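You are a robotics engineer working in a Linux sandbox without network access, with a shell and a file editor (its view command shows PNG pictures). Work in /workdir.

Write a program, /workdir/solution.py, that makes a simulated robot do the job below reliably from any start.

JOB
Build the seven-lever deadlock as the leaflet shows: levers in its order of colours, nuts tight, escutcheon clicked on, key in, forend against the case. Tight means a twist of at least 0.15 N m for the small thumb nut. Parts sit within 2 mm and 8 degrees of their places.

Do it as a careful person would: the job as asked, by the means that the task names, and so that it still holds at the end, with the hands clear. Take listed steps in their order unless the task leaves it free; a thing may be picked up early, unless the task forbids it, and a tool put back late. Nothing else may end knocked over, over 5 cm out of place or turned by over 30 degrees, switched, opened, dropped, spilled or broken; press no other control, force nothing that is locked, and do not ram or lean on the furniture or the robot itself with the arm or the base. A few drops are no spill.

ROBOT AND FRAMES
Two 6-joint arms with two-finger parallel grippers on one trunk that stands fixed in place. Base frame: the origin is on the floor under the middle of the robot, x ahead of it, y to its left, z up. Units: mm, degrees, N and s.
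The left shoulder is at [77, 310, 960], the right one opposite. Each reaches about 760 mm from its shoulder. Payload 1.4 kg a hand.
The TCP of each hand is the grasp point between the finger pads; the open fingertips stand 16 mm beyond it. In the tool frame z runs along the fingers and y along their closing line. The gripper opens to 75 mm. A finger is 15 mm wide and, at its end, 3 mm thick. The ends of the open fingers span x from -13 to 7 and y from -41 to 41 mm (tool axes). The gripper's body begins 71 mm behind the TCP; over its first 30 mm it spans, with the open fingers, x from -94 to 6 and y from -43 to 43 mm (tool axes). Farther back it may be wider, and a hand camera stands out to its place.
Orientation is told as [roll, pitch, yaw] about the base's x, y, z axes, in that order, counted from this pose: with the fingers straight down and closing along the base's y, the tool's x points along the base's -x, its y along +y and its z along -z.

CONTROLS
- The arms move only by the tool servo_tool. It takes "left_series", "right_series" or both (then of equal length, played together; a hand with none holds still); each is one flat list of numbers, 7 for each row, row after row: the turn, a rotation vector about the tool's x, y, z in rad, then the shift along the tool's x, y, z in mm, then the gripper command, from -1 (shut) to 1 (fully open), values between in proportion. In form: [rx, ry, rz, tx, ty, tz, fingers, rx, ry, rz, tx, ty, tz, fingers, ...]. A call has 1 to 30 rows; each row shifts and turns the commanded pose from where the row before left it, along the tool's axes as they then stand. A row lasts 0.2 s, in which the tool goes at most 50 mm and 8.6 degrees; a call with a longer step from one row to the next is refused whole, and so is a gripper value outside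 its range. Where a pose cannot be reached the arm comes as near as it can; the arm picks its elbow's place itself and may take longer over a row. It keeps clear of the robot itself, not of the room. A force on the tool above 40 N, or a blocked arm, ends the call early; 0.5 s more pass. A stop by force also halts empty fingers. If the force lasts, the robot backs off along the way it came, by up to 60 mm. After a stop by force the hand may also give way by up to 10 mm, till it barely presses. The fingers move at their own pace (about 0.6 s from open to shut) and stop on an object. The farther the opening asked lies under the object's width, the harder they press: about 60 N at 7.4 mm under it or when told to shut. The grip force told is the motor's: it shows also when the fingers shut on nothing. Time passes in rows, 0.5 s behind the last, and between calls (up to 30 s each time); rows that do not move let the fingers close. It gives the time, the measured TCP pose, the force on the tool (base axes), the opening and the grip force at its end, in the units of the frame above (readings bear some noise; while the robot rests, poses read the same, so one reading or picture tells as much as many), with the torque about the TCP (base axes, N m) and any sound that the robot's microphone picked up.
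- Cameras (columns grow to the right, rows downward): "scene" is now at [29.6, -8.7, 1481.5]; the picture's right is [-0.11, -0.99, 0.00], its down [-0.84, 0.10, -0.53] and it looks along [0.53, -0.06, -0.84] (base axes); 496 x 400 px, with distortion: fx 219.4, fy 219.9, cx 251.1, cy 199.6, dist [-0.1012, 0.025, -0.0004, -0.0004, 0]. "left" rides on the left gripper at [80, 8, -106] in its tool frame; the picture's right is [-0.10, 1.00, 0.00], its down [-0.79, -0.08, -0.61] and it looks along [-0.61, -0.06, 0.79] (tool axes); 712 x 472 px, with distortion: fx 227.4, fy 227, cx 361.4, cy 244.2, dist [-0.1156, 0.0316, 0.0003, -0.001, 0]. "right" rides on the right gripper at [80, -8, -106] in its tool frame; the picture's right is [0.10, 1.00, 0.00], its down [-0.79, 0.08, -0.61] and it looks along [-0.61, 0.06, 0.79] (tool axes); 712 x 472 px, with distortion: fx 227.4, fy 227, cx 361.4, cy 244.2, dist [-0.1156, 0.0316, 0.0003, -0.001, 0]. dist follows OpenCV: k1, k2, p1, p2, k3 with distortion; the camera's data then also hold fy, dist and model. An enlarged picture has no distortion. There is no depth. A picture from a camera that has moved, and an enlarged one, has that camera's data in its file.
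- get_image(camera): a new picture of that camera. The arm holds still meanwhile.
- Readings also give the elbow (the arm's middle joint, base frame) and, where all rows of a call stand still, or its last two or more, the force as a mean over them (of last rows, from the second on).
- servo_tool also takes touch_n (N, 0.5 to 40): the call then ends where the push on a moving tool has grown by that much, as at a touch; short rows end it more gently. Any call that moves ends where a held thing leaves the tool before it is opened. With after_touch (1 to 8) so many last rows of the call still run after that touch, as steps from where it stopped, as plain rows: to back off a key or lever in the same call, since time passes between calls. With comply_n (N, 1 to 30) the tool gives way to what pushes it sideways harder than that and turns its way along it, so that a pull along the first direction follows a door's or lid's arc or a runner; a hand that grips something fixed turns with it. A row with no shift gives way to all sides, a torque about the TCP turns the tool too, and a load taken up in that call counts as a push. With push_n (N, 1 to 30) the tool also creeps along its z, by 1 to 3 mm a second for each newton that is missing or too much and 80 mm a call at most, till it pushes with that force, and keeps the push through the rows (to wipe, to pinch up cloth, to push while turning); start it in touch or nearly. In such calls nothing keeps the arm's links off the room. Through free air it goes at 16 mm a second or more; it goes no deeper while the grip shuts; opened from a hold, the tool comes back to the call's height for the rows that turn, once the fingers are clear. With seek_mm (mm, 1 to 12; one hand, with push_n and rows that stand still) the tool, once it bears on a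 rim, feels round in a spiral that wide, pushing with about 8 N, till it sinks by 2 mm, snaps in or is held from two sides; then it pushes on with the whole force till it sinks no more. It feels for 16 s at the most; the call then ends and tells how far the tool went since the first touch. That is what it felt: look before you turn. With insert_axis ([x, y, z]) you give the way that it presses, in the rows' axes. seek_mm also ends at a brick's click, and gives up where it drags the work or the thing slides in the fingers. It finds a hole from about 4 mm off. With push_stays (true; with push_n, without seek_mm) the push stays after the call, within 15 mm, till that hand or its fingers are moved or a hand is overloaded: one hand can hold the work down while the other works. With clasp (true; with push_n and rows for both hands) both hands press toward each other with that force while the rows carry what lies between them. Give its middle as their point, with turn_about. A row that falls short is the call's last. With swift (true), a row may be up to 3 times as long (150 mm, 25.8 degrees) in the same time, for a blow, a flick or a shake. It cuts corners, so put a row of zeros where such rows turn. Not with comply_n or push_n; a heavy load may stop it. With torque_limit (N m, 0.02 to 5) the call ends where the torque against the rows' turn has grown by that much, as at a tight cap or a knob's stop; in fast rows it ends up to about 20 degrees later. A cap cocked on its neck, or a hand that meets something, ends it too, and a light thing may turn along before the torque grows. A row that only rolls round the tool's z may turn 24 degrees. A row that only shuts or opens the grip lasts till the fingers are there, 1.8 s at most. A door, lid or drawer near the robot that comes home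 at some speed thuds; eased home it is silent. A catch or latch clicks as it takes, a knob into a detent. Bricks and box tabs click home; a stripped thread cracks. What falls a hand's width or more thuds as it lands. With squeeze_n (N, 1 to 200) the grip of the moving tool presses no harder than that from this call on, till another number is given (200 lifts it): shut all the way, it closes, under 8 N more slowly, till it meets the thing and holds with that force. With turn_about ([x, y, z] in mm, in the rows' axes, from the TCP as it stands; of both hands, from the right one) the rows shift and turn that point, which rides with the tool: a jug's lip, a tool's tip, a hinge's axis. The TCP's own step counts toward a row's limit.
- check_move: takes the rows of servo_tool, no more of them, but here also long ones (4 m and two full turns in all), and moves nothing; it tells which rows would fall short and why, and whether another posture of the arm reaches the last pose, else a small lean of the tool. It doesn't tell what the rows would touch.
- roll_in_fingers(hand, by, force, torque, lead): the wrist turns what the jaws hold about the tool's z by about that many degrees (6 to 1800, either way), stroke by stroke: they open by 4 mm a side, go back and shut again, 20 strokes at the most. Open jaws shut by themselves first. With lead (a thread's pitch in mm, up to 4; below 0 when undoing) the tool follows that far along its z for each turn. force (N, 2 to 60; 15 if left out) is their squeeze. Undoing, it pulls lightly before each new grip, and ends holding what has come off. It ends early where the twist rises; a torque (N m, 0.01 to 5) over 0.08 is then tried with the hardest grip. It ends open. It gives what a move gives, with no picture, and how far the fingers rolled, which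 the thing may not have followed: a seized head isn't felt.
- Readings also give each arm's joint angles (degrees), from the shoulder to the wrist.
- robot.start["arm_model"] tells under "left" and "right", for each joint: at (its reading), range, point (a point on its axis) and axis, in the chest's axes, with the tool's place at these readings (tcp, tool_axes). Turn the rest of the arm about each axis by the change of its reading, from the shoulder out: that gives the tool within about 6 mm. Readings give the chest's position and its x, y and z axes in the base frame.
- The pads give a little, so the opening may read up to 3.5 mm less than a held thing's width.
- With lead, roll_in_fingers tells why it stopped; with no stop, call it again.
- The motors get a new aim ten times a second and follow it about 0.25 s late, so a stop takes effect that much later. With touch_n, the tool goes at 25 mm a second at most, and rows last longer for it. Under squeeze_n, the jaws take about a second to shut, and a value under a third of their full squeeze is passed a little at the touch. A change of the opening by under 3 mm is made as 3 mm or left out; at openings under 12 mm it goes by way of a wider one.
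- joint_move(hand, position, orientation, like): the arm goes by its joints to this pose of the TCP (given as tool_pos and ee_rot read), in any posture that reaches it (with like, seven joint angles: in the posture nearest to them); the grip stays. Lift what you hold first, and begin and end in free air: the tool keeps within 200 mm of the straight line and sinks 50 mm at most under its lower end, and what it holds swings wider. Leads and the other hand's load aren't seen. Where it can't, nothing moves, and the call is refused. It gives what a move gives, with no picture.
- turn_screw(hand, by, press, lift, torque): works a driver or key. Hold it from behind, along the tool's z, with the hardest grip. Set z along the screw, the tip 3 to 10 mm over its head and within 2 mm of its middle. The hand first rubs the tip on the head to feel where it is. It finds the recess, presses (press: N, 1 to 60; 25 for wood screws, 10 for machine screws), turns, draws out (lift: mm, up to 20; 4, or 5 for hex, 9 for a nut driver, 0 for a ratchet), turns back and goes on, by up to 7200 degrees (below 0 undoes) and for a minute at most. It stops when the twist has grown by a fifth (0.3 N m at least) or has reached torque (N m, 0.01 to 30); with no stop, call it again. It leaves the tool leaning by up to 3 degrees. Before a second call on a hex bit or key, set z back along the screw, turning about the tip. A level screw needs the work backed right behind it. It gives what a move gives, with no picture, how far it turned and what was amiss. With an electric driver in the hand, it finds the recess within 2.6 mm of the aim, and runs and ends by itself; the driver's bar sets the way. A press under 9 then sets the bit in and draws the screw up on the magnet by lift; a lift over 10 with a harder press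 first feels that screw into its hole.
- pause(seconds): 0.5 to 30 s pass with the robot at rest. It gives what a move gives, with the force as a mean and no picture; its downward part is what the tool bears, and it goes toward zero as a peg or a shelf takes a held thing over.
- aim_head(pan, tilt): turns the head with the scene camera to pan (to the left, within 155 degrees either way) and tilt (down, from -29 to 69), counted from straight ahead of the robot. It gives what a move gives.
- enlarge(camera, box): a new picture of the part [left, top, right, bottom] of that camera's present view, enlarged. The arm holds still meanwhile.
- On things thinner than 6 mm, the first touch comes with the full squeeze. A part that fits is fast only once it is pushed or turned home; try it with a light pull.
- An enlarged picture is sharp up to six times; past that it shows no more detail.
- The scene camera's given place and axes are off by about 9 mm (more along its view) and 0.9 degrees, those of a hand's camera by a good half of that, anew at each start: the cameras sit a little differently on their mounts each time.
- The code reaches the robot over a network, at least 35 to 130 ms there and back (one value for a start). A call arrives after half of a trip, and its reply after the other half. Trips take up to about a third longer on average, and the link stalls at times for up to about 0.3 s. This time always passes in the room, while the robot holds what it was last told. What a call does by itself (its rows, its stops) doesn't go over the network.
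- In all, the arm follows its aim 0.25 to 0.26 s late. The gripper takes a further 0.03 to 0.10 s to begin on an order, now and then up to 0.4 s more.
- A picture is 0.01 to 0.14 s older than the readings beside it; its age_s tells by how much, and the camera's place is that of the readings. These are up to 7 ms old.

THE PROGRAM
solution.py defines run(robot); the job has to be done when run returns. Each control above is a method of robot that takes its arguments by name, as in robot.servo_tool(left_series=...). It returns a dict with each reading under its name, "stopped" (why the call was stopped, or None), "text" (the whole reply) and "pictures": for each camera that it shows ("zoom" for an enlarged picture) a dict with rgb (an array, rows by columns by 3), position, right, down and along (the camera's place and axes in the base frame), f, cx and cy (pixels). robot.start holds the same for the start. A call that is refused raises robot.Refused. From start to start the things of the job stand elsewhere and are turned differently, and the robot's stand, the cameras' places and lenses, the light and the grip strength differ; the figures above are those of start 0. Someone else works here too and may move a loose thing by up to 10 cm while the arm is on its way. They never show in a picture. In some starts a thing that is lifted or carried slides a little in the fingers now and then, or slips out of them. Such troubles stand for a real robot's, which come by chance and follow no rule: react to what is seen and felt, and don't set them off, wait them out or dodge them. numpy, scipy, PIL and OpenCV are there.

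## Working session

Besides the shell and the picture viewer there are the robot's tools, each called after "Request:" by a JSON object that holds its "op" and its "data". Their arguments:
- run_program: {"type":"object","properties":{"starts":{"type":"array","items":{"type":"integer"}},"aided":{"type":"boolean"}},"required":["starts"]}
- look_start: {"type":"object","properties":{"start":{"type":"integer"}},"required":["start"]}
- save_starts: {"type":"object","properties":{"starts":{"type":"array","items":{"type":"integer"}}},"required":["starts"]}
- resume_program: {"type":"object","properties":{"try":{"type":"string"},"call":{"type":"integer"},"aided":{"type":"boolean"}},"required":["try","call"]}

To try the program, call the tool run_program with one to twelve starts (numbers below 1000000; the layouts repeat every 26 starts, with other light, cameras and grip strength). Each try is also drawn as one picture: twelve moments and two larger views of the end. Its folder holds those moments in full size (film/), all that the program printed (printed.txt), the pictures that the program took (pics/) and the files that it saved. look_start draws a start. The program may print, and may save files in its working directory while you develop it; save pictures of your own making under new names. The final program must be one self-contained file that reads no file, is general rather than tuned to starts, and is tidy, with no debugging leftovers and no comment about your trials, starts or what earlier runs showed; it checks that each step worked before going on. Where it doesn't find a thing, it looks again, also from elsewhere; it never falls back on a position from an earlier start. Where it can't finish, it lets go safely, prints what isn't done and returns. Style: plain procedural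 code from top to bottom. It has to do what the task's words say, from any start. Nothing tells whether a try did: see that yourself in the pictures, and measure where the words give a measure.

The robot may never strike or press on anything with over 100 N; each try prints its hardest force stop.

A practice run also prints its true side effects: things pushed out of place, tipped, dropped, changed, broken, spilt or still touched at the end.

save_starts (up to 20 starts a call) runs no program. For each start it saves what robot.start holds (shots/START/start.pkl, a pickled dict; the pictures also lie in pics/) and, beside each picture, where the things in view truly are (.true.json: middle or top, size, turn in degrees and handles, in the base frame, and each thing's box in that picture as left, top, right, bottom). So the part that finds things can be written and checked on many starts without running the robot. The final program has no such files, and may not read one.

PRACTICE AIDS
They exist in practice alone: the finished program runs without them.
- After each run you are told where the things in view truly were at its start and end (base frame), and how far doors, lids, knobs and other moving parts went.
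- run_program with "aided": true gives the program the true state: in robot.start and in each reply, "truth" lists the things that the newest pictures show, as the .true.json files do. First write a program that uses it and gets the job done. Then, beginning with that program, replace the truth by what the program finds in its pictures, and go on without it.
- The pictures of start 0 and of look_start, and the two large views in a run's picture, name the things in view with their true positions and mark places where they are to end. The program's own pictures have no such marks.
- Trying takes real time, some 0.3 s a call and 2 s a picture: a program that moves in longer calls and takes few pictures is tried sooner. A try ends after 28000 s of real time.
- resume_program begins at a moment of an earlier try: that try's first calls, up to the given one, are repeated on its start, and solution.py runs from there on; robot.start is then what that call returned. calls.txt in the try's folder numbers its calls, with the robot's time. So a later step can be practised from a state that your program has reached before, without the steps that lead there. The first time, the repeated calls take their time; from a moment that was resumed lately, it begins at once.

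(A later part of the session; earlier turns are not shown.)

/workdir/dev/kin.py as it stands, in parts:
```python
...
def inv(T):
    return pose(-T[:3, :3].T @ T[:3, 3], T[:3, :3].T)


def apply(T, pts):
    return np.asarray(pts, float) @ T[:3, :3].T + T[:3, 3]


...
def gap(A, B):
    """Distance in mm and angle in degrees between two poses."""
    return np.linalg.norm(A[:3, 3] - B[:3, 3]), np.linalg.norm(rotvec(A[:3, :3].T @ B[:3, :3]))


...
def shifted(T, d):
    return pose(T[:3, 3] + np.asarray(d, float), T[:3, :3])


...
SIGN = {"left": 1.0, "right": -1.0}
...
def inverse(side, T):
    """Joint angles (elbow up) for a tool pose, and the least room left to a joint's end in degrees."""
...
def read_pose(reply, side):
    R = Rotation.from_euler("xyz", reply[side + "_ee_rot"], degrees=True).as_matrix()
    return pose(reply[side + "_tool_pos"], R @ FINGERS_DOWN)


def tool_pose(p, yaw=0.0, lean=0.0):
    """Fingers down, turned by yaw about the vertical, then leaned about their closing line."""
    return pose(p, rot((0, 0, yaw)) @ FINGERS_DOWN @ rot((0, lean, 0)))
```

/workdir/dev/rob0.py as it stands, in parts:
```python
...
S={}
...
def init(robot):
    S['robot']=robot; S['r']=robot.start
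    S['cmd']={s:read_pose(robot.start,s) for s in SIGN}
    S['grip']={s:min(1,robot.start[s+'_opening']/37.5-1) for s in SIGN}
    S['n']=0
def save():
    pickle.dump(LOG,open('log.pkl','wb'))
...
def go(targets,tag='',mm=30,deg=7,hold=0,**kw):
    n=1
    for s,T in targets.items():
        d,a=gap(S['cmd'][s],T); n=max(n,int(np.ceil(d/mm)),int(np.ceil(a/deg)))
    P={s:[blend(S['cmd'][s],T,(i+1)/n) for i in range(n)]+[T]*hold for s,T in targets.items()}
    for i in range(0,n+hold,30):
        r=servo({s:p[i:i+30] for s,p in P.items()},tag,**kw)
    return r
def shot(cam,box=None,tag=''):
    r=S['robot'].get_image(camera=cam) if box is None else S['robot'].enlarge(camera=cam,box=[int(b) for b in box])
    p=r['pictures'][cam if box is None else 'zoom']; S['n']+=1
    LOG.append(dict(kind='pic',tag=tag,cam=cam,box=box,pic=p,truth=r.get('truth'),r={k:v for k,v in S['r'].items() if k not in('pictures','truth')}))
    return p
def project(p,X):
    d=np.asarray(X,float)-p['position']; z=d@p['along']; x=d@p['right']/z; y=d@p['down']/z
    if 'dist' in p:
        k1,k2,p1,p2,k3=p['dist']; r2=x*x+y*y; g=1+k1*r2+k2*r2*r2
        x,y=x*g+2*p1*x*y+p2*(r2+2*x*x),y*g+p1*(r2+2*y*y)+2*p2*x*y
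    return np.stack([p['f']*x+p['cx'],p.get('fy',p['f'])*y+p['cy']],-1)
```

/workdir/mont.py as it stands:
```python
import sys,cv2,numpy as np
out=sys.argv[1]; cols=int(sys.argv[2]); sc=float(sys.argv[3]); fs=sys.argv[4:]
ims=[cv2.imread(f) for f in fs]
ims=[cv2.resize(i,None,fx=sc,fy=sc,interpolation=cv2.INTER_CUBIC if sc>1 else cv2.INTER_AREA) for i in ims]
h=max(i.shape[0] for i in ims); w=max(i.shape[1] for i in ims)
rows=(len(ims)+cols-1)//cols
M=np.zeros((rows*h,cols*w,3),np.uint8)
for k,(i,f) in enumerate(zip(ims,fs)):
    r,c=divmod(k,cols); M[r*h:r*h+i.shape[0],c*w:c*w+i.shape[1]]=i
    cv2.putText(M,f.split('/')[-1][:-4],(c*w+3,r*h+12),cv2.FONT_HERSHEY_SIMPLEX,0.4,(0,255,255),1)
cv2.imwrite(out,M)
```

View /workdir/pics/m.png

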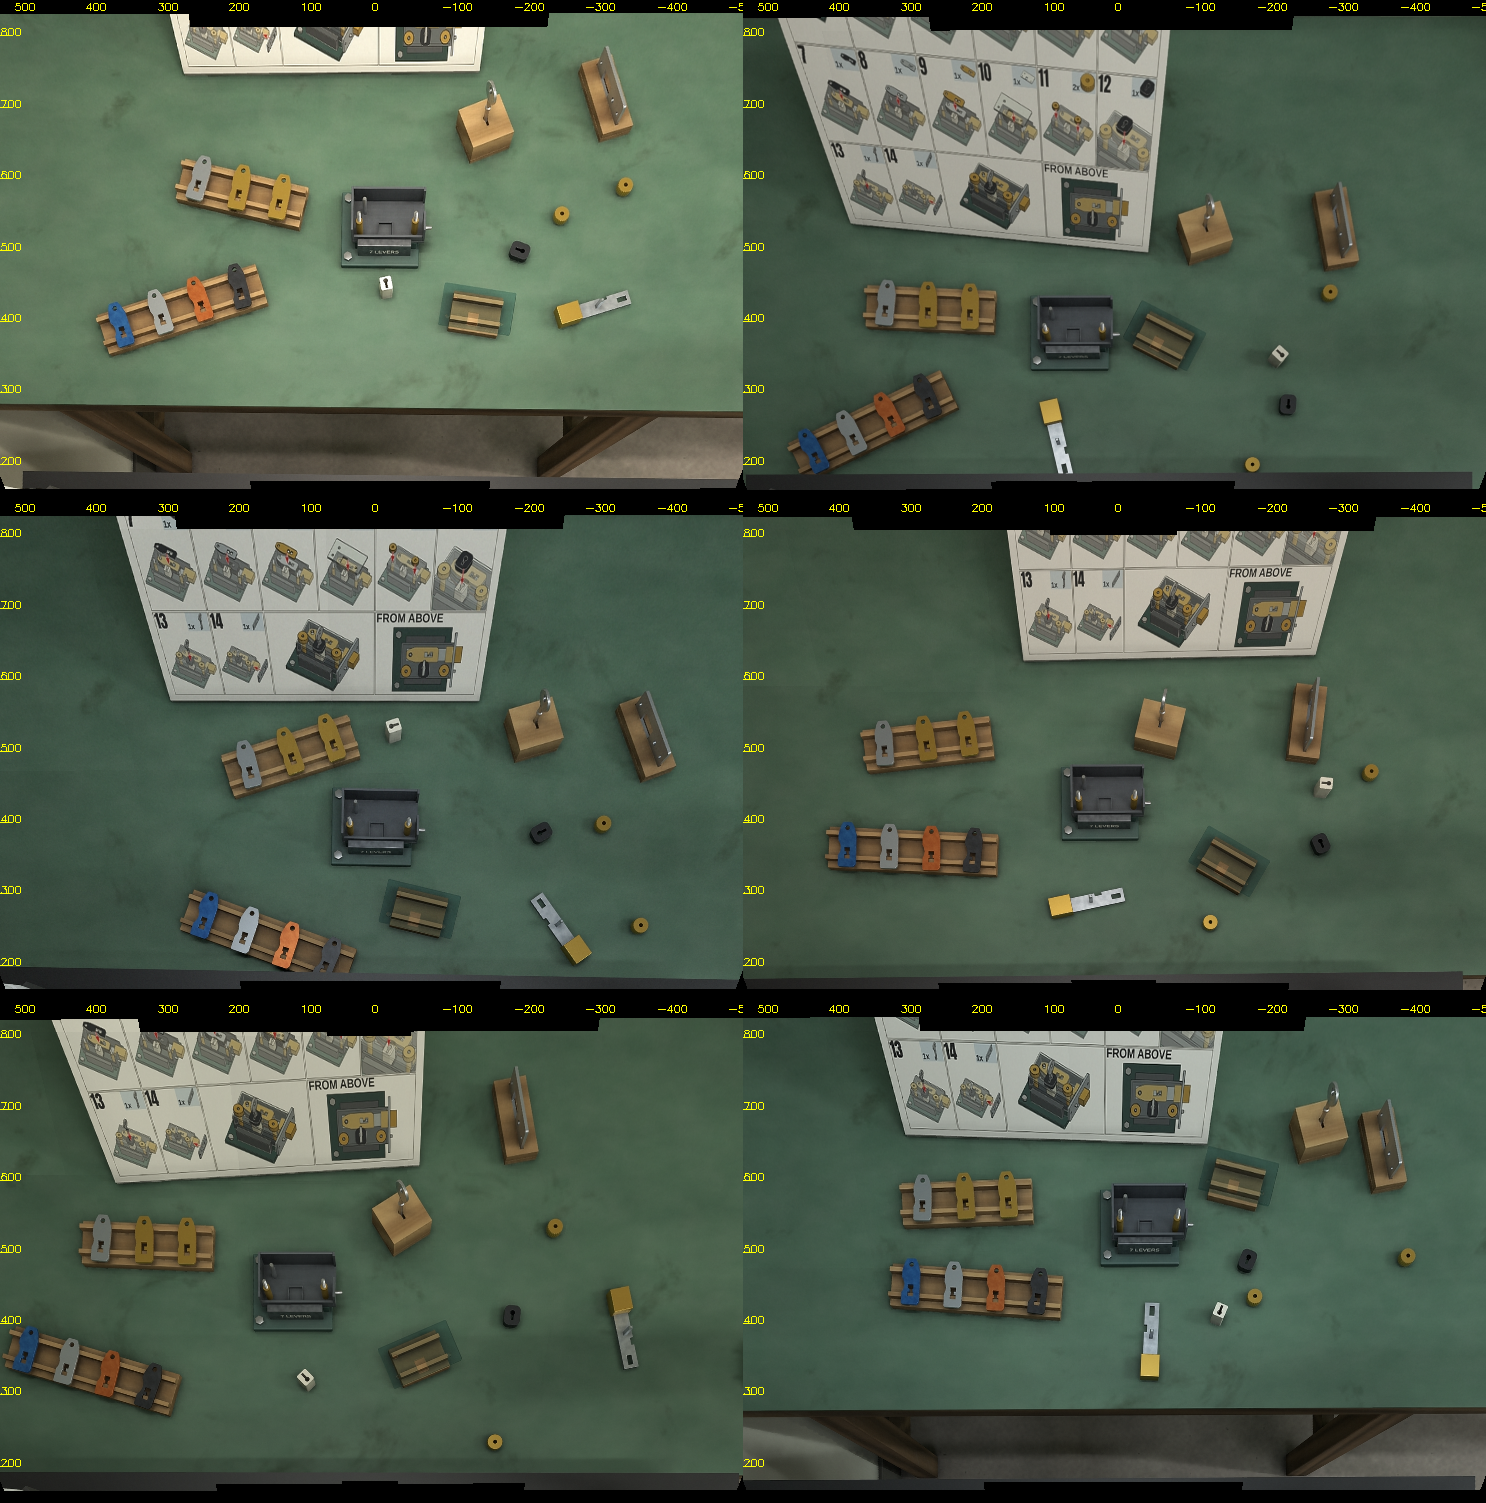

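View /workdir/pics/m2.png

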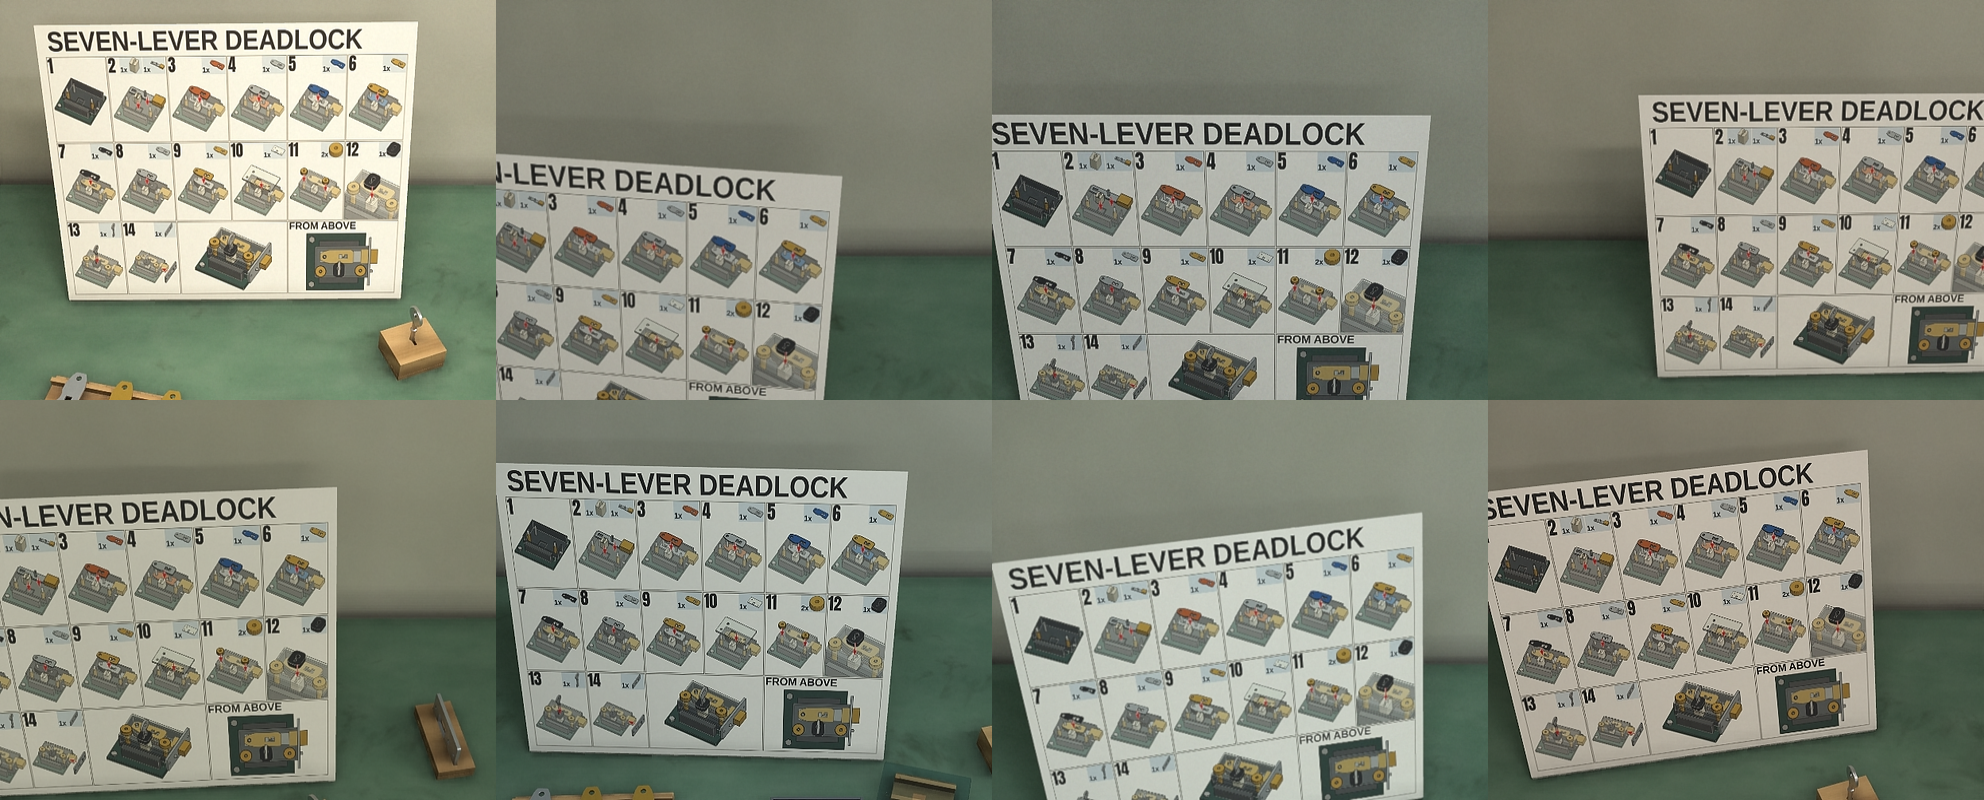

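```bash
cd /workdir; cat > dev/t3.py <<'E'
import sys
sys.path.insert(0,'/workdir/dev')
from kin import *
def rng(side,p,yaw):
    ok=[l for l in range(-60,61,5) if min(inverse(side,tool_pose((p[0],p[1],z),yaw,l))[1] for z in (p[2],p[2]+50))>3]
    return f'{ok[0]:3d}..{ok[-1]:3d}' if ok else '   --   '
print(tool_pose((0,0,0),0,20))
yaws=list(range(-180,180,30))
for side in SIGN:
    print(side,' '*9,' '.join(f'{y:8d}' for y in yaws))
    for p in ((385,80,780),(385,0,780),(435,105,780),(485,0,780),(535,-45,780),(535,0,780),(560,0,780),(535,55,780)):
        print(p,' '.join(rng(side,p,y) for y in yaws))
for side,ps in (('left',((200,62,762),(217,410,762),(596,258,762),(629,100,762),(571,145,762),(495,160,750))),('right',((721,-309,775),(704,-266,775),(674,-136,805),(778,-267,755),(197,-199,745),(239,-441,750),(236,73,750),(651,-93,750),(690,-354,748)))):
    print(side)
    for p in ps: print(f'{str(p):16s}',' '.join(rng(side,p,y) for y in yaws))
E
python3 dev/t3.py
```

```text
[[-0.93969262  0.         -0.34202014  0.        ]
 [ 0.          1.          0.          0.        ]
 [ 0.34202014  0.         -0.93969262  0.        ]
 [ 0.          0.          0.          1.        ]]
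left               -180     -150     -120      -90      -60      -30        0       30       60       90      120      150
(385, 80, 780)    --    -10.. 60 -55.. 60 -60.. 25 -60.. 15 -60.. 15 -60.. 20 -60.. 35 -45.. 60  10.. 60    --       --   
(385, 0, 780)    --    -25.. 60 -60.. 35 -60.. 10 -60..  5 -60..  5 -60.. 10 -60.. 30 -35.. 60    --       --       --   
(435, 105, 780)    --     10.. 60 -50.. 60 -60.. 25 -60.. 10 -60.. 10 -60.. 10 -60.. 20 -55.. 55  -5.. 60    --       --   
(485, 0, 780)    --     -5.. 60 -40..-15 -60..-15 -60..-15 -60..-15 -60..-15 -60..-15  -5.. 25    --       --       --   
(535, -45, 780)    --     50.. 60    --    -60..-40 -60..-30 -60..-30 -60..-30 -60..-60    --       --       --       --   
(535, 0, 780)    --     15.. 60    --    -60..-30 -60..-25 -60..-25 -60..-25 -60..-35    --     20.. 45    --       --   
(560, 0, 780)    --     30.. 60    --    -60..-45 -60..-30 -60..-30 -60..-30 -60..-45    --     25.. 50    --       --   
(535, 55, 780)    --     20.. 50    --    -60..-20 -60..-15 -60..-15 -60..-15 -60..-20    --      0.. 60    --       --   
right               -180     -150     -120      -90      -60      -30        0       30       60       90      120      150
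(385, 80, 780)    --       --       --       --    -15.. 60 -60..  5 -60.. -5 -60..-10 -60..-10 -60.. -5 -60..  0 -25.. 60
(385, 0, 780)    --       --       --       --    -35.. 60 -60.. 30 -60.. 10 -60..  5 -60..  5 -60.. 10 -60.. 35 -25.. 60
(435, 105, 780)    --       --       --       --     30.. 60    --    -60..-25 -60..-20 -60..-20 -60..-25 -60..-45    --   
(485, 0, 780)    --       --       --       --     -5.. 25 -60..-15 -60..-15 -60..-15 -60..-15 -60..-15 -40..-15  -5.. 60
(535, -45, 780)    --       --       --      0.. 60    --    -60..-20 -60..-20 -60..-20 -60..-20 -60..-25    --     15.. 55
(535, 0, 780)    --       --       --     20.. 45    --    -60..-35 -60..-25 -60..-25 -60..-25 -60..-30    --     15.. 60
(560, 0, 780)    --       --       --     25.. 50    --    -60..-45 -60..-30 -60..-30 -60..-30 -60..-45    --     30.. 60
(535, 55, 780)    --       --       --       --       --       --    -60..-35 -60..-30 -60..-30 -60..-45    --       --   
left
(200, 62, 762)     0.. 60 -45.. 60 -60.. 55 -60.. 40 -50.. 35 -60.. 40 -60.. 55 -45.. 60  -5.. 60    --       --       --   
(217, 410, 762)   60.. 60    --       --      0.. 60 -30.. 60 -55.. 60 -35.. 60 -25.. 55 -30.. 55 -60.. 60 -40.. 60 -10.. 60
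(596, 258, 762)     --       --      0.. 60    --    -60..-20 -60..-15 -60..-15 -60..-15 -60..-20    --       --       --   
(629, 100, 762)     --       --       --       --    -60..-40 -60..-30 -60..-35 -60..-40    --       --       --       --   
(571, 145, 762)     --       --      5.. 50 -60..-25 -60..-15 -60..-15 -60..-15 -60..-15 -60..-25   0.. 60    --       --   
(495, 160, 750)     --       --    -35.. 60 -60.. 25 -60.. 10 -60..  5 -60..  5 -60.. 10 -60.. 35 -25.. 60    --       --   
right
(721, -309, 775)    --       --       --       --       --    -60..-50 -60..-45 -60..-50    --       --       --       --   
(704, -266, 775)    --       --       --       --       --    -60..-50 -60..-40 -60..-45    --       --       --       --   
(674, -136, 805)    --       --       --       --       --    -60..-55 -60..-40 -60..-40 -60..-55    --       --       --   
(778, -267, 755)    --       --       --       --       --       --       --       --       --       --       --       --   
(197, -199, 745)  50.. 60    --       --      0.. 60 -30.. 60 -50.. 60 -25.. 60 -20.. 60 -20.. 60 -60.. 60 -40.. 60 -15.. 60
(239, -441, 750)  35.. 60 -15.. 60 -50.. 60 -60.. 60 -40.. 50 -35.. 50 -55.. 55 -60.. 60 -30.. 60   5.. 60    --       --   
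(236, 73, 750)   -10.. 60    --       --       --     15.. 60 -45.. 60 -60.. 30 -60.. 15 -60.. 15 -60.. 15 -60.. 25 -60.. 55
(651, -93, 750)     --       --       --       --       --    -60..-50 -60..-40 -60..-35 -60..-45    --       --       --   
(690, -354, 748)    --       --       --       --    -60..-60 -60..-40 -60..-40 -60..-45    --       --       --       --   
```

```bash
cd /workdir; cat >> dev/rob0.py <<'E'
def zoom_on(side,X,half,tag):
    """zoom of hand camera round world point X"""
    T=read_pose(S['r'],side); p0=S['robot'].start['pictures'][side]; T0=read_pose(S['robot'].start,side)
    D=T@inv(T0); p=dict(p0); p['position']=apply(D,p0['position'])
    for k in('right','down','along'): p[k]=D[:3,:3]@p0[k]
    u=project(p,X); h=half*p['f']/((np.array(X)-p['position'])@p['along'])
    w=max(h*1.5,60);h=w/1.5
    u=np.clip(u,[w,h],[712-w,472-h])
    return shot(side,[u[0]-w,u[1]-h,u[0]+w,u[1]+h],tag)
def view(side,X,yaw,lean,off,half,tag,safe=860):
    T=tool_pose((0,0,0),yaw,lean); T[:3,3]=np.array(X)-T[:3,:3]@np.array(off,float)
    room=inverse(side,T)[1]
    if room<-3: print('unreachable',tag,yaw,lean,room); return
    C=S['cmd'][side]
    if np.linalg.norm(C[:2,3]-T[:2,3])>40 or gap(C,T)[1]>20:
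        go({side:shifted(C,(0,0,max(0,safe-C[2,3])))}); go({side:shifted(T,(0,0,max(0,safe-T[2,3])))})
    go({side:T},tag,hold=2)
    return zoom_on(side,X,half,tag)
E
cat > solution.py <<'E'
import sys; sys.path.insert(0,'/workdir/dev')
from rob0 import *
def run(robot):
    init(robot)
    go({'left':tool_pose((230,490,990),20),'right':tool_pose((330,-130,900),0)},'park')
    for g in (1,0.2,-0.4,-1):
        S['grip']['right']=g; go({'right':S['cmd']['right']},hold=4)
        shot('right',None,f'finger{g}'); shot('right',[220,170,500,360],f'fingerz{g}')
    S['grip']['right']=0
    p=shot('scene',tag='wide')
    for yaw,lean in ((0,0),(90,0),(0,-50),(90,-50),(90,40)):
        go({'right':tool_pose((330,-130,900),yaw,lean)},hold=3)
        u=project(p,apply(read_pose(S['r'],'right'),(0,0,-45)))
        shot('scene',[u[0]-60,u[1]-48,u[0]+60,u[1]+48],f'hand{yaw}_{lean}')
    S['grip']['right']=1
    go({'right':tool_pose((330,-130,900),0,0)})
    C=(435,40,760)
    for yaw,lean,off in ((0,-10,(55,0,70)),(90,0,(10,0,75)),(45,-25,(0,0,80)),(135,10,(20,0,70)),(-45,20,(0,0,70)),(0,-40,(-25,0,85))):
        view('right',C,yaw,lean,off,70,'case')
    for name,X,half in (('slide',(294,26,745),55),('guide',(452,-313,751),25),('cover',(344,-174,760),55),('nut',(262,-148,745),25),('esc',(373,-308,746),25)):
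        for yaw,lean,off in ((0,0,(70,0,50)),(90,-10,(0,0,55)),(0,-35,(-15,0,60))):
            view('right',X,yaw,lean,off,half,name)
    for name,X,half in (('key',(538,-81,785),45),('forend',(547,-292,763),50)):
        for yaw,lean,off in ((0,-20,(30,0,80)),(70,-25,(0,0,80)),(-50,-25,(0,0,80))):
            view('right',X,yaw,lean,off,half,name,900)
    go({'right':shifted(S['cmd']['right'],(0,0,80))}); go({'right':tool_pose((230,-490,990),0)})
    for name,X,half in (('lever',(365,241,760),40),('lever',(368,299,760),40),('rest',(366,270,755),110)):
        for yaw,lean,off in ((0,0,(75,0,45)),(90,0,(0,0,55))):
            view('left',X,yaw,lean,off,half,name)
    for yaw,lean,off in ((-90,0,(10,0,75)),(-45,-10,(20,0,75)),(-120,10,(0,0,75)),(-90,-30,(-10,0,80))):
        view('left',C,yaw,lean,off,70,'case')
    view('left',C,-45,-10,(20,0,75),70,'case')
    rng=np.random.default_rng(0)
    T0=S['cmd']['left'].copy()
    for k in range(60):
        d=rng.normal(size=3); d*=rng.choice([0.5,1,2,4,8])/np.linalg.norm(d)
        d-=0.1*(S['cmd']['left'][:3,3]-T0[:3,3])
        go({'left':shifted(S['cmd']['left'],d)},'dyn',hold=int(rng.choice([0,0,2])))
        zoom_on('left',C,70,'dyn')
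    save()
E
```

```text
(no output)
```

Request:
{"op": "run_program", "data": {"starts": [4], "aided": true}}

```text
start 4: the program ran to its end; ended at 280 s after 287 calls; force stops 0; side effects: none; picture: runs/006_start4/film.png
truly, at the start (base frame, mm): deadlock slide middle [294.0, 26.0, 751.0], turned 102.0 degrees; key guide middle [452.0, -313.0, 751.0], turned 174.0 degrees; deadlock lever middle [365.0, 241.0, 759.0], turned 179.0 degrees; deadlock lever middle [513.0, 305.0, 759.0], turned -177.0 degrees; deadlock lever middle [371.0, 357.0, 759.0], turned 178.0 degrees; deadlock lever middle [526.0, 190.0, 759.0], turned -172.0 degrees; deadlock lever middle [362.0, 183.0, 759.0], turned 174.0 degrees; deadlock lever middle [368.0, 299.0, 759.0], turned 178.0 degrees; deadlock lever middle [520.0, 247.0, 759.0], turned -172.0 degrees; deadlock cover middle [344.0, -174.0, 760.0], turned -121.0 degrees; deadlock key middle [538.0, -81.0, 781.0], turned -104.0 degrees; deadlock forend middle [547.0, -292.0, 763.0], turned -98.0 degrees; small thumb nut middle [262.0, -148.0, 745.0], turned -124.0 degrees; small thumb nut middle [476.0, -383.0, 745.0], turned -64.0 degrees; keyhole escutcheon middle [373.0, -308.0, 746.0], turned -67.0 degrees; cover rest middle [344.0, -174.0, 749.0], turned -121.0 degrees
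truly, at the end (base frame, mm): deadlock slide middle [294.0, 26.0, 751.0], turned 102.0 degrees; key guide middle [452.0, -313.0, 751.0], turned 174.0 degrees; deadlock lever middle [365.0, 241.0, 759.0], turned 179.0 degrees; deadlock lever middle [371.0, 357.0, 759.0], turned 178.0 degrees; deadlock lever middle [526.0, 190.0, 759.0], turned -172.0 degrees; deadlock lever middle [362.0, 183.0, 759.0], turned 174.0 degrees; deadlock lever middle [368.0, 299.0, 759.0], turned 178.0 degrees; deadlock lever middle [520.0, 247.0, 759.0], turned -172.0 degrees; deadlock cover middle [344.0, -174.0, 760.0], turned -121.0 degrees; deadlock key middle [538.0, -81.0, 781.0], turned -104.0 degrees; deadlock forend middle [547.0, -292.0, 763.0], turned -98.0 degrees; small thumb nut middle [262.0, -148.0, 745.0], turned -124.0 degrees; small thumb nut middle [476.0, -383.0, 745.0], turned -64.0 degrees; keyhole escutcheon middle [373.0, -308.0, 746.0], turned -67.0 degrees; key stand middle [535.0, -80.0, 754.0], turned -104.0 degrees; forend stand middle [547.0, -292.0, 747.0], turned -98.0 degrees
unreachable case 0 -10 -25.678983715065907
unreachable case 90 0 -27.98867247449183
unreachable case -45 20 -15.12580386636887
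```

```bash
cd /workdir; python3 - <<'E'
import pickle
L=[e for e in pickle.load(open('runs/006_start4/log.pkl','rb')) if e['kind']=='pic']
print([(i+1,e['tag']) for i,e in enumerate(L) if e['tag']!='dyn'])
E
P=runs/006_start4/pics; python3 mont.py pics/m.png 3 0.9 $P/001_right.png $P/002_zoom.png $P/004_zoom.png $P/006_zoom.png $P/008_zoom.png $P/01[0-3]_zoom.png
```

```text
[(1, 'finger1'), (2, 'fingerz1'), (3, 'finger0.2'), (4, 'fingerz0.2'), (5, 'finger-0.4'), (6, 'fingerz-0.4'), (7, 'finger-1'), (8, 'fingerz-1'), (9, 'wide'), (10, 'hand0_0'), (11, 'hand90_0'), (12, 'hand0_-50'), (13, 'hand90_-50'), (14, 'hand90_40'), (15, 'case'), (16, 'case'), (17, 'case'), (18, 'slide'), (19, 'slide'), (20, 'slide'), (21, 'guide'), (22, 'guide'), (23, 'guide'), (24, 'cover'), (25, 'cover'), (26, 'cover'), (27, 'nut'), (28, 'nut'), (29, 'nut'), (30, 'esc'), (31, 'esc'), (32, 'esc'), (33, 'key'), (34, 'key'), (35, 'key'), (36, 'forend'), (37, 'forend'), (38, 'forend'), (39, 'lever'), (40, 'lever'), (41, 'lever'), (42, 'lever'), (43, 'rest'), (44, 'rest'), (45, 'case'), (46, 'case'), (47, 'case'), (48, 'case'), (49, 'case')][ WARN:0@0.012] global loadsave.cpp:275 findDecoder imread_('runs/006_start4/pics/001_right.png'): can't open/read file: check file path/integrity
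[ WARN:0@0.012] global loadsave.cpp:275 findDecoder imread_('runs/006_start4/pics/002_zoom.png'): can't open/read file: check file path/integrity
[ WARN:0@0.024] global loadsave.cpp:275 findDecoder imread_('runs/006_start4/pics/006_zoom.png'): can't open/read file: check file path/integrity
[ WARN:0@0.024] global loadsave.cpp:275 findDecoder imread_('runs/006_start4/pics/008_zoom.png'): can't open/read file: check file path/integrity
Traceback (most recent call last):
  File "/workdir/mont.py", line 4, in <module>
    ims=[cv2.resize(i,None,fx=sc,fy=sc,interpolation=cv2.INTER_CUBIC if sc>1 else cv2.INTER_AREA) for i in ims]
         ~~~~~~~~~~^^^^^^^^^^^^^^^^^^^^^^^^^^^^^^^^^^^^^^^^^^^^^^^^^^^^^^^^^^^^^^^^^^^^^^^^^^^^^^
cv2.error: OpenCV(4.12.0) /io/opencv/modules/imgproc/src/resize.cpp:4208: error: (-215:Assertion failed) !ssize.empty() in function 'resize'
```

View /workdir/pics/m.png

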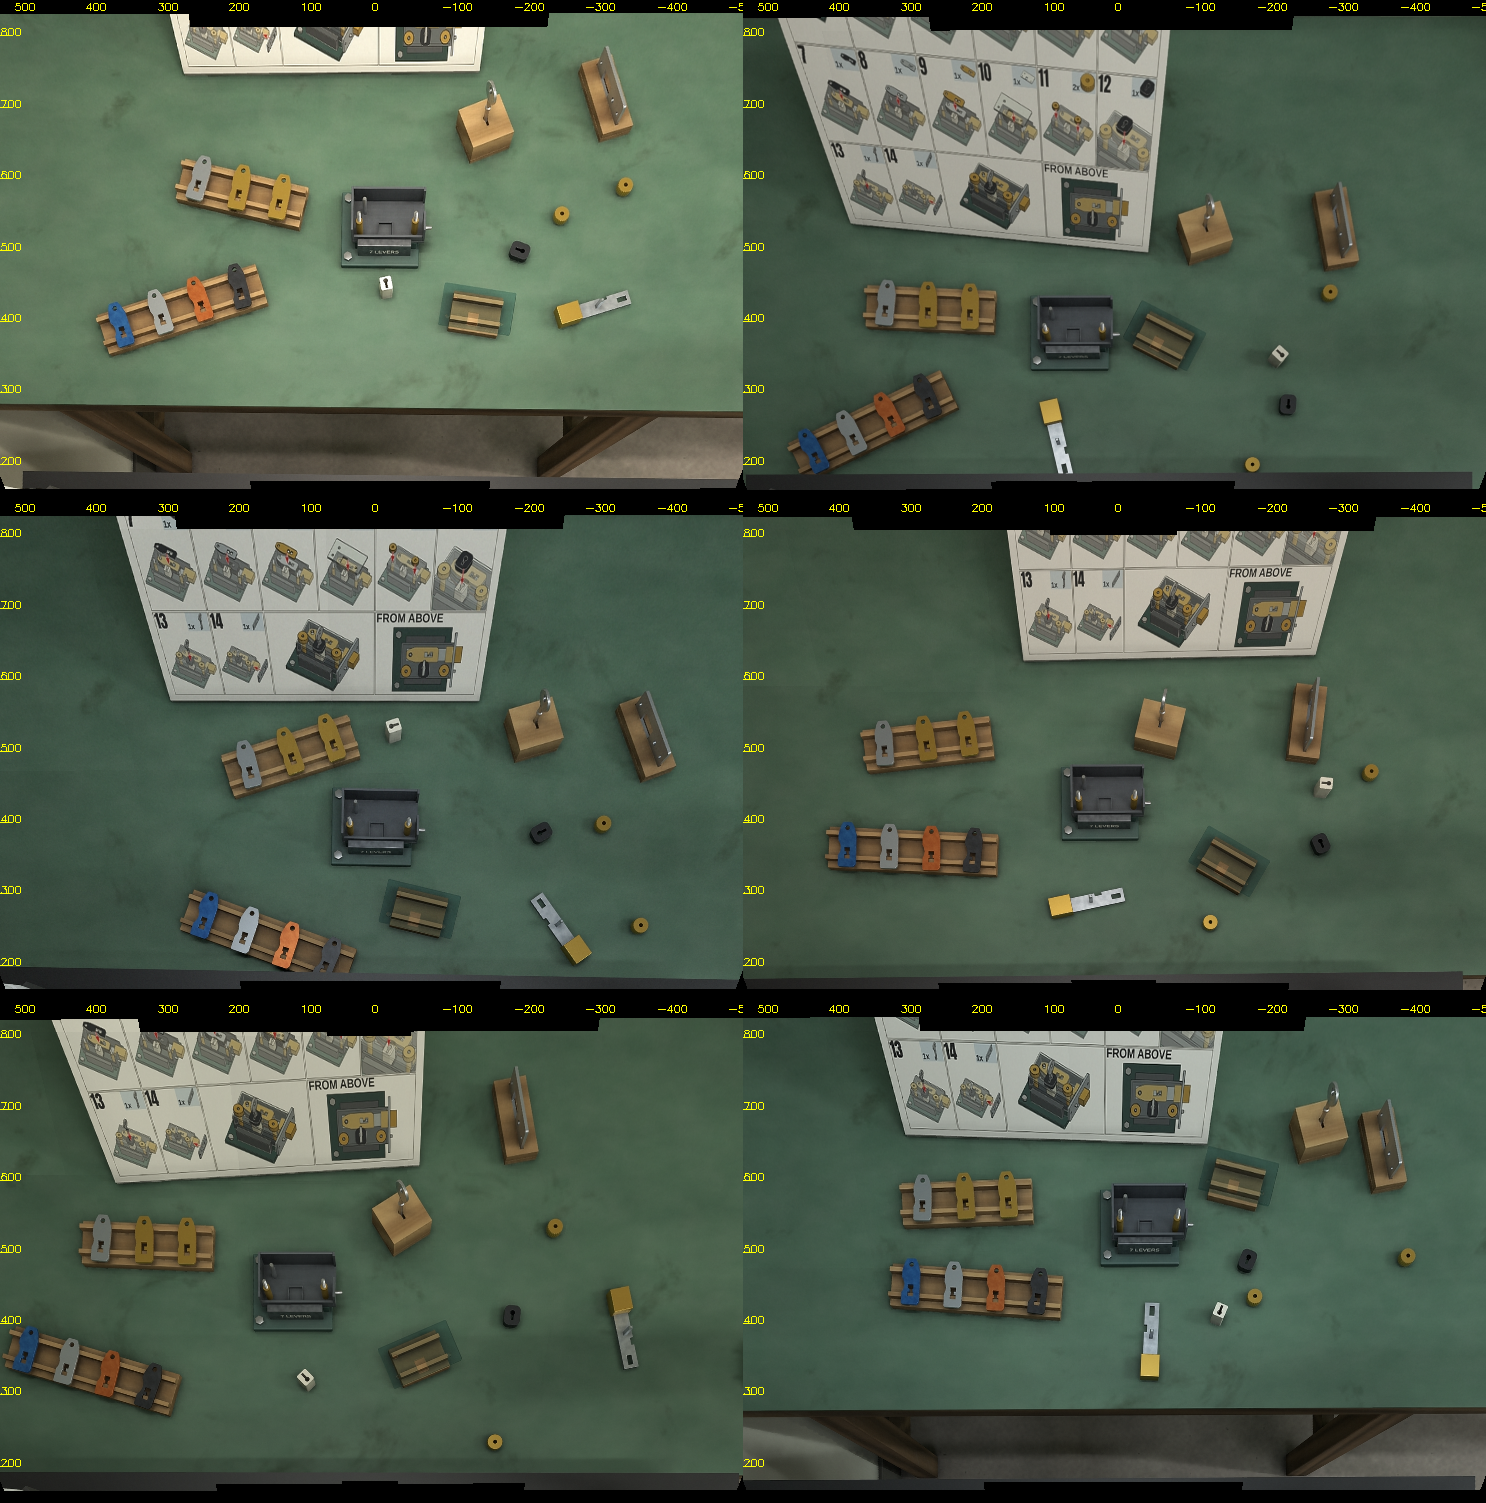

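```bash
cd /workdir; cat > dev/vw.py <<'E'
import sys,pickle,cv2,numpy as np
def sheet(ims,cols,out='/workdir/pics/m.png',sc=1.0,labels=None):
    ims=[cv2.resize(i,None,fx=sc,fy=sc,interpolation=cv2.INTER_CUBIC if sc>1 else cv2.INTER_AREA) if sc!=1 else i for i in ims]
    h=max(i.shape[0] for i in ims); w=max(i.shape[1] for i in ims)
    M=np.zeros(((len(ims)+cols-1)//cols*h,cols*w,3),np.uint8)
    for k,i in enumerate(ims):
        r,c=divmod(k,cols); M[r*h:r*h+i.shape[0],c*w:c*w+i.shape[1]]=i
        if labels: cv2.putText(M,str(labels[k]),(c*w+3,r*h+14),0,0.5,(255,255,0),1)
    cv2.imwrite(out,M[:,:,::-1])
def pics(run): return [None]+[e for e in pickle.load(open(f'/workdir/runs/{run}/log.pkl','rb')) if e['kind']=='pic']
def gamma(im,g=0.6): return (255*(im/255.)**g).astype(np.uint8)
if __name__=='__main__':
    P=pics(sys.argv[1]); ids=[int(a) for a in sys.argv[5:]]
    sheet([gamma(P[i]['pic']['rgb'],0.7) for i in ids],int(sys.argv[3]),'/workdir/pics/'+sys.argv[2]+'.png',float(sys.argv[4]),[f"{i} {P[i]['tag']}" for i in ids])
E
python3 dev/vw.py 006_start4 m 3 0.8 1 2 4 8 10 11 12 13 14
```

```text
(no output)
```

View /workdir/pics/m.png

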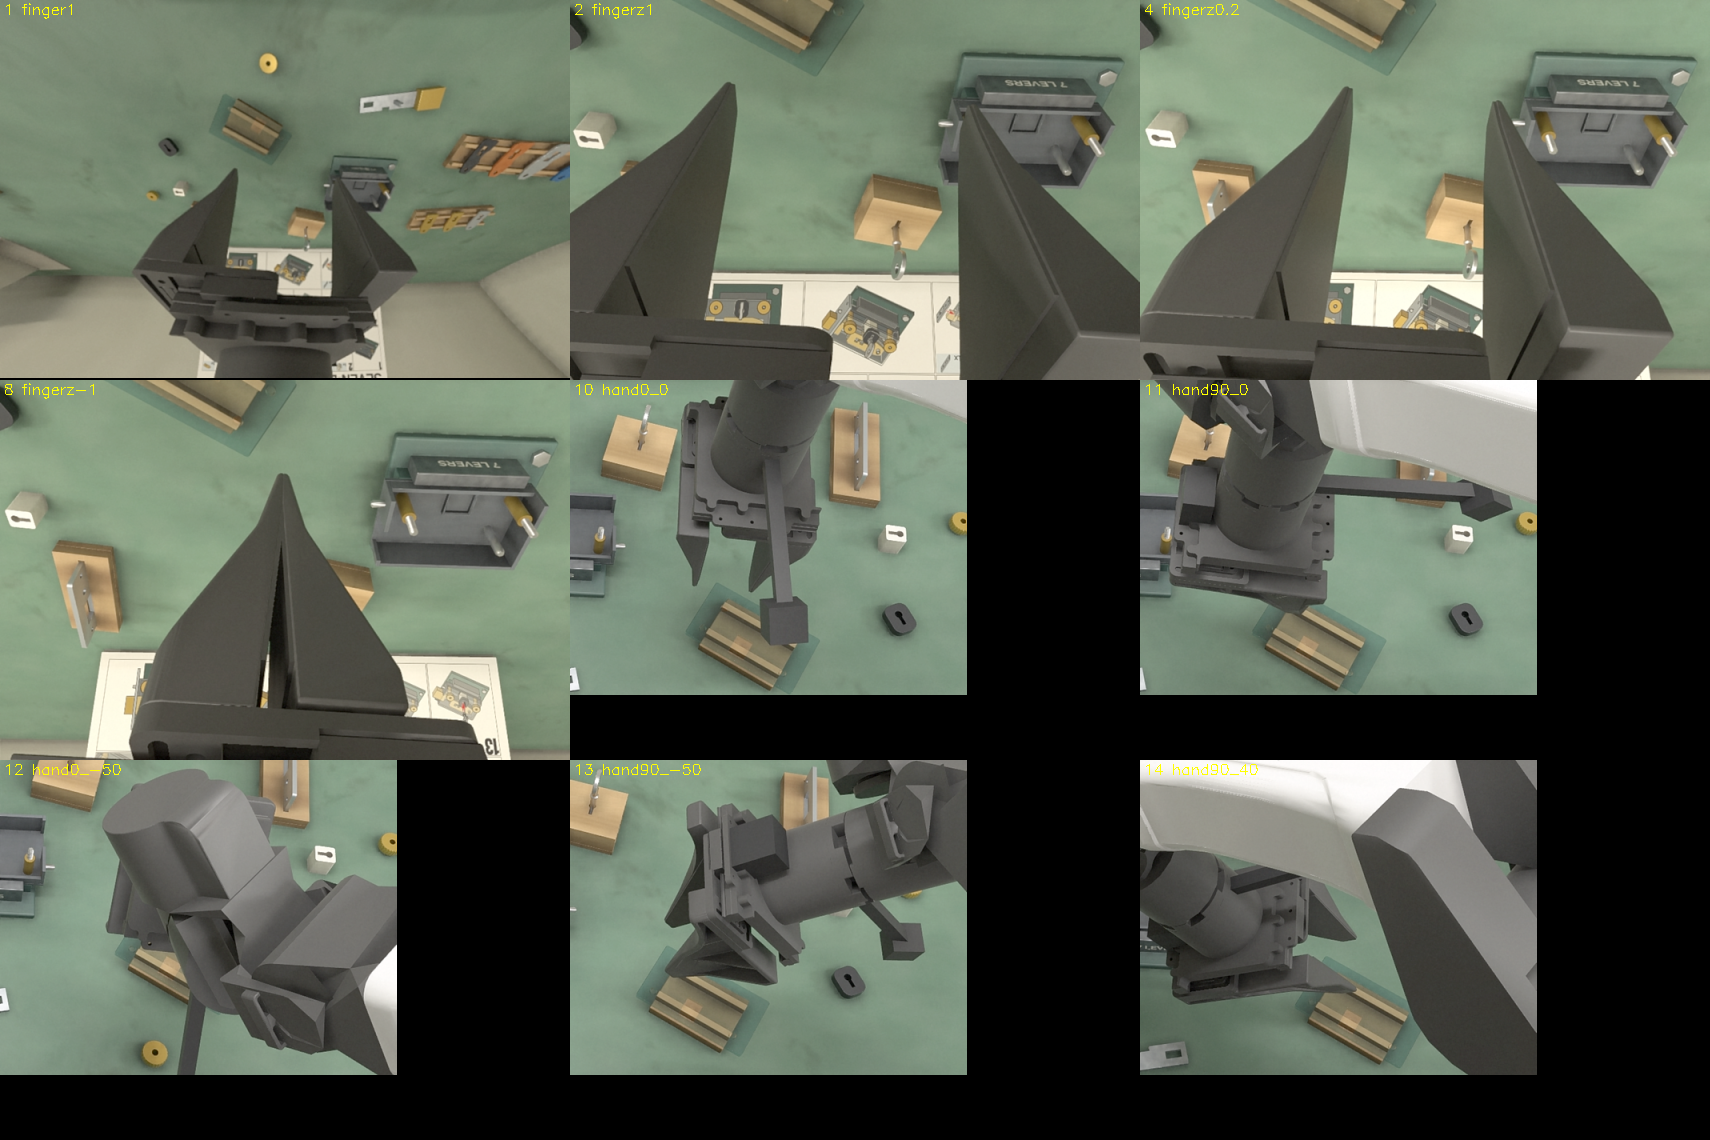

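```bash
cd /workdir; python3 dev/vw.py 006_start4 m 2 1.15 15 16 17 45 46 48; python3 dev/vw.py 006_start4 m2 3 0.85 18 19 20 21 22 23 24 25 26 39 40 43;  python3 dev/vw.py 006_start4 m3 3 0.75 27 29 30 31 32 33 34 35 36 37 38 42
```

```text
(no output)
```

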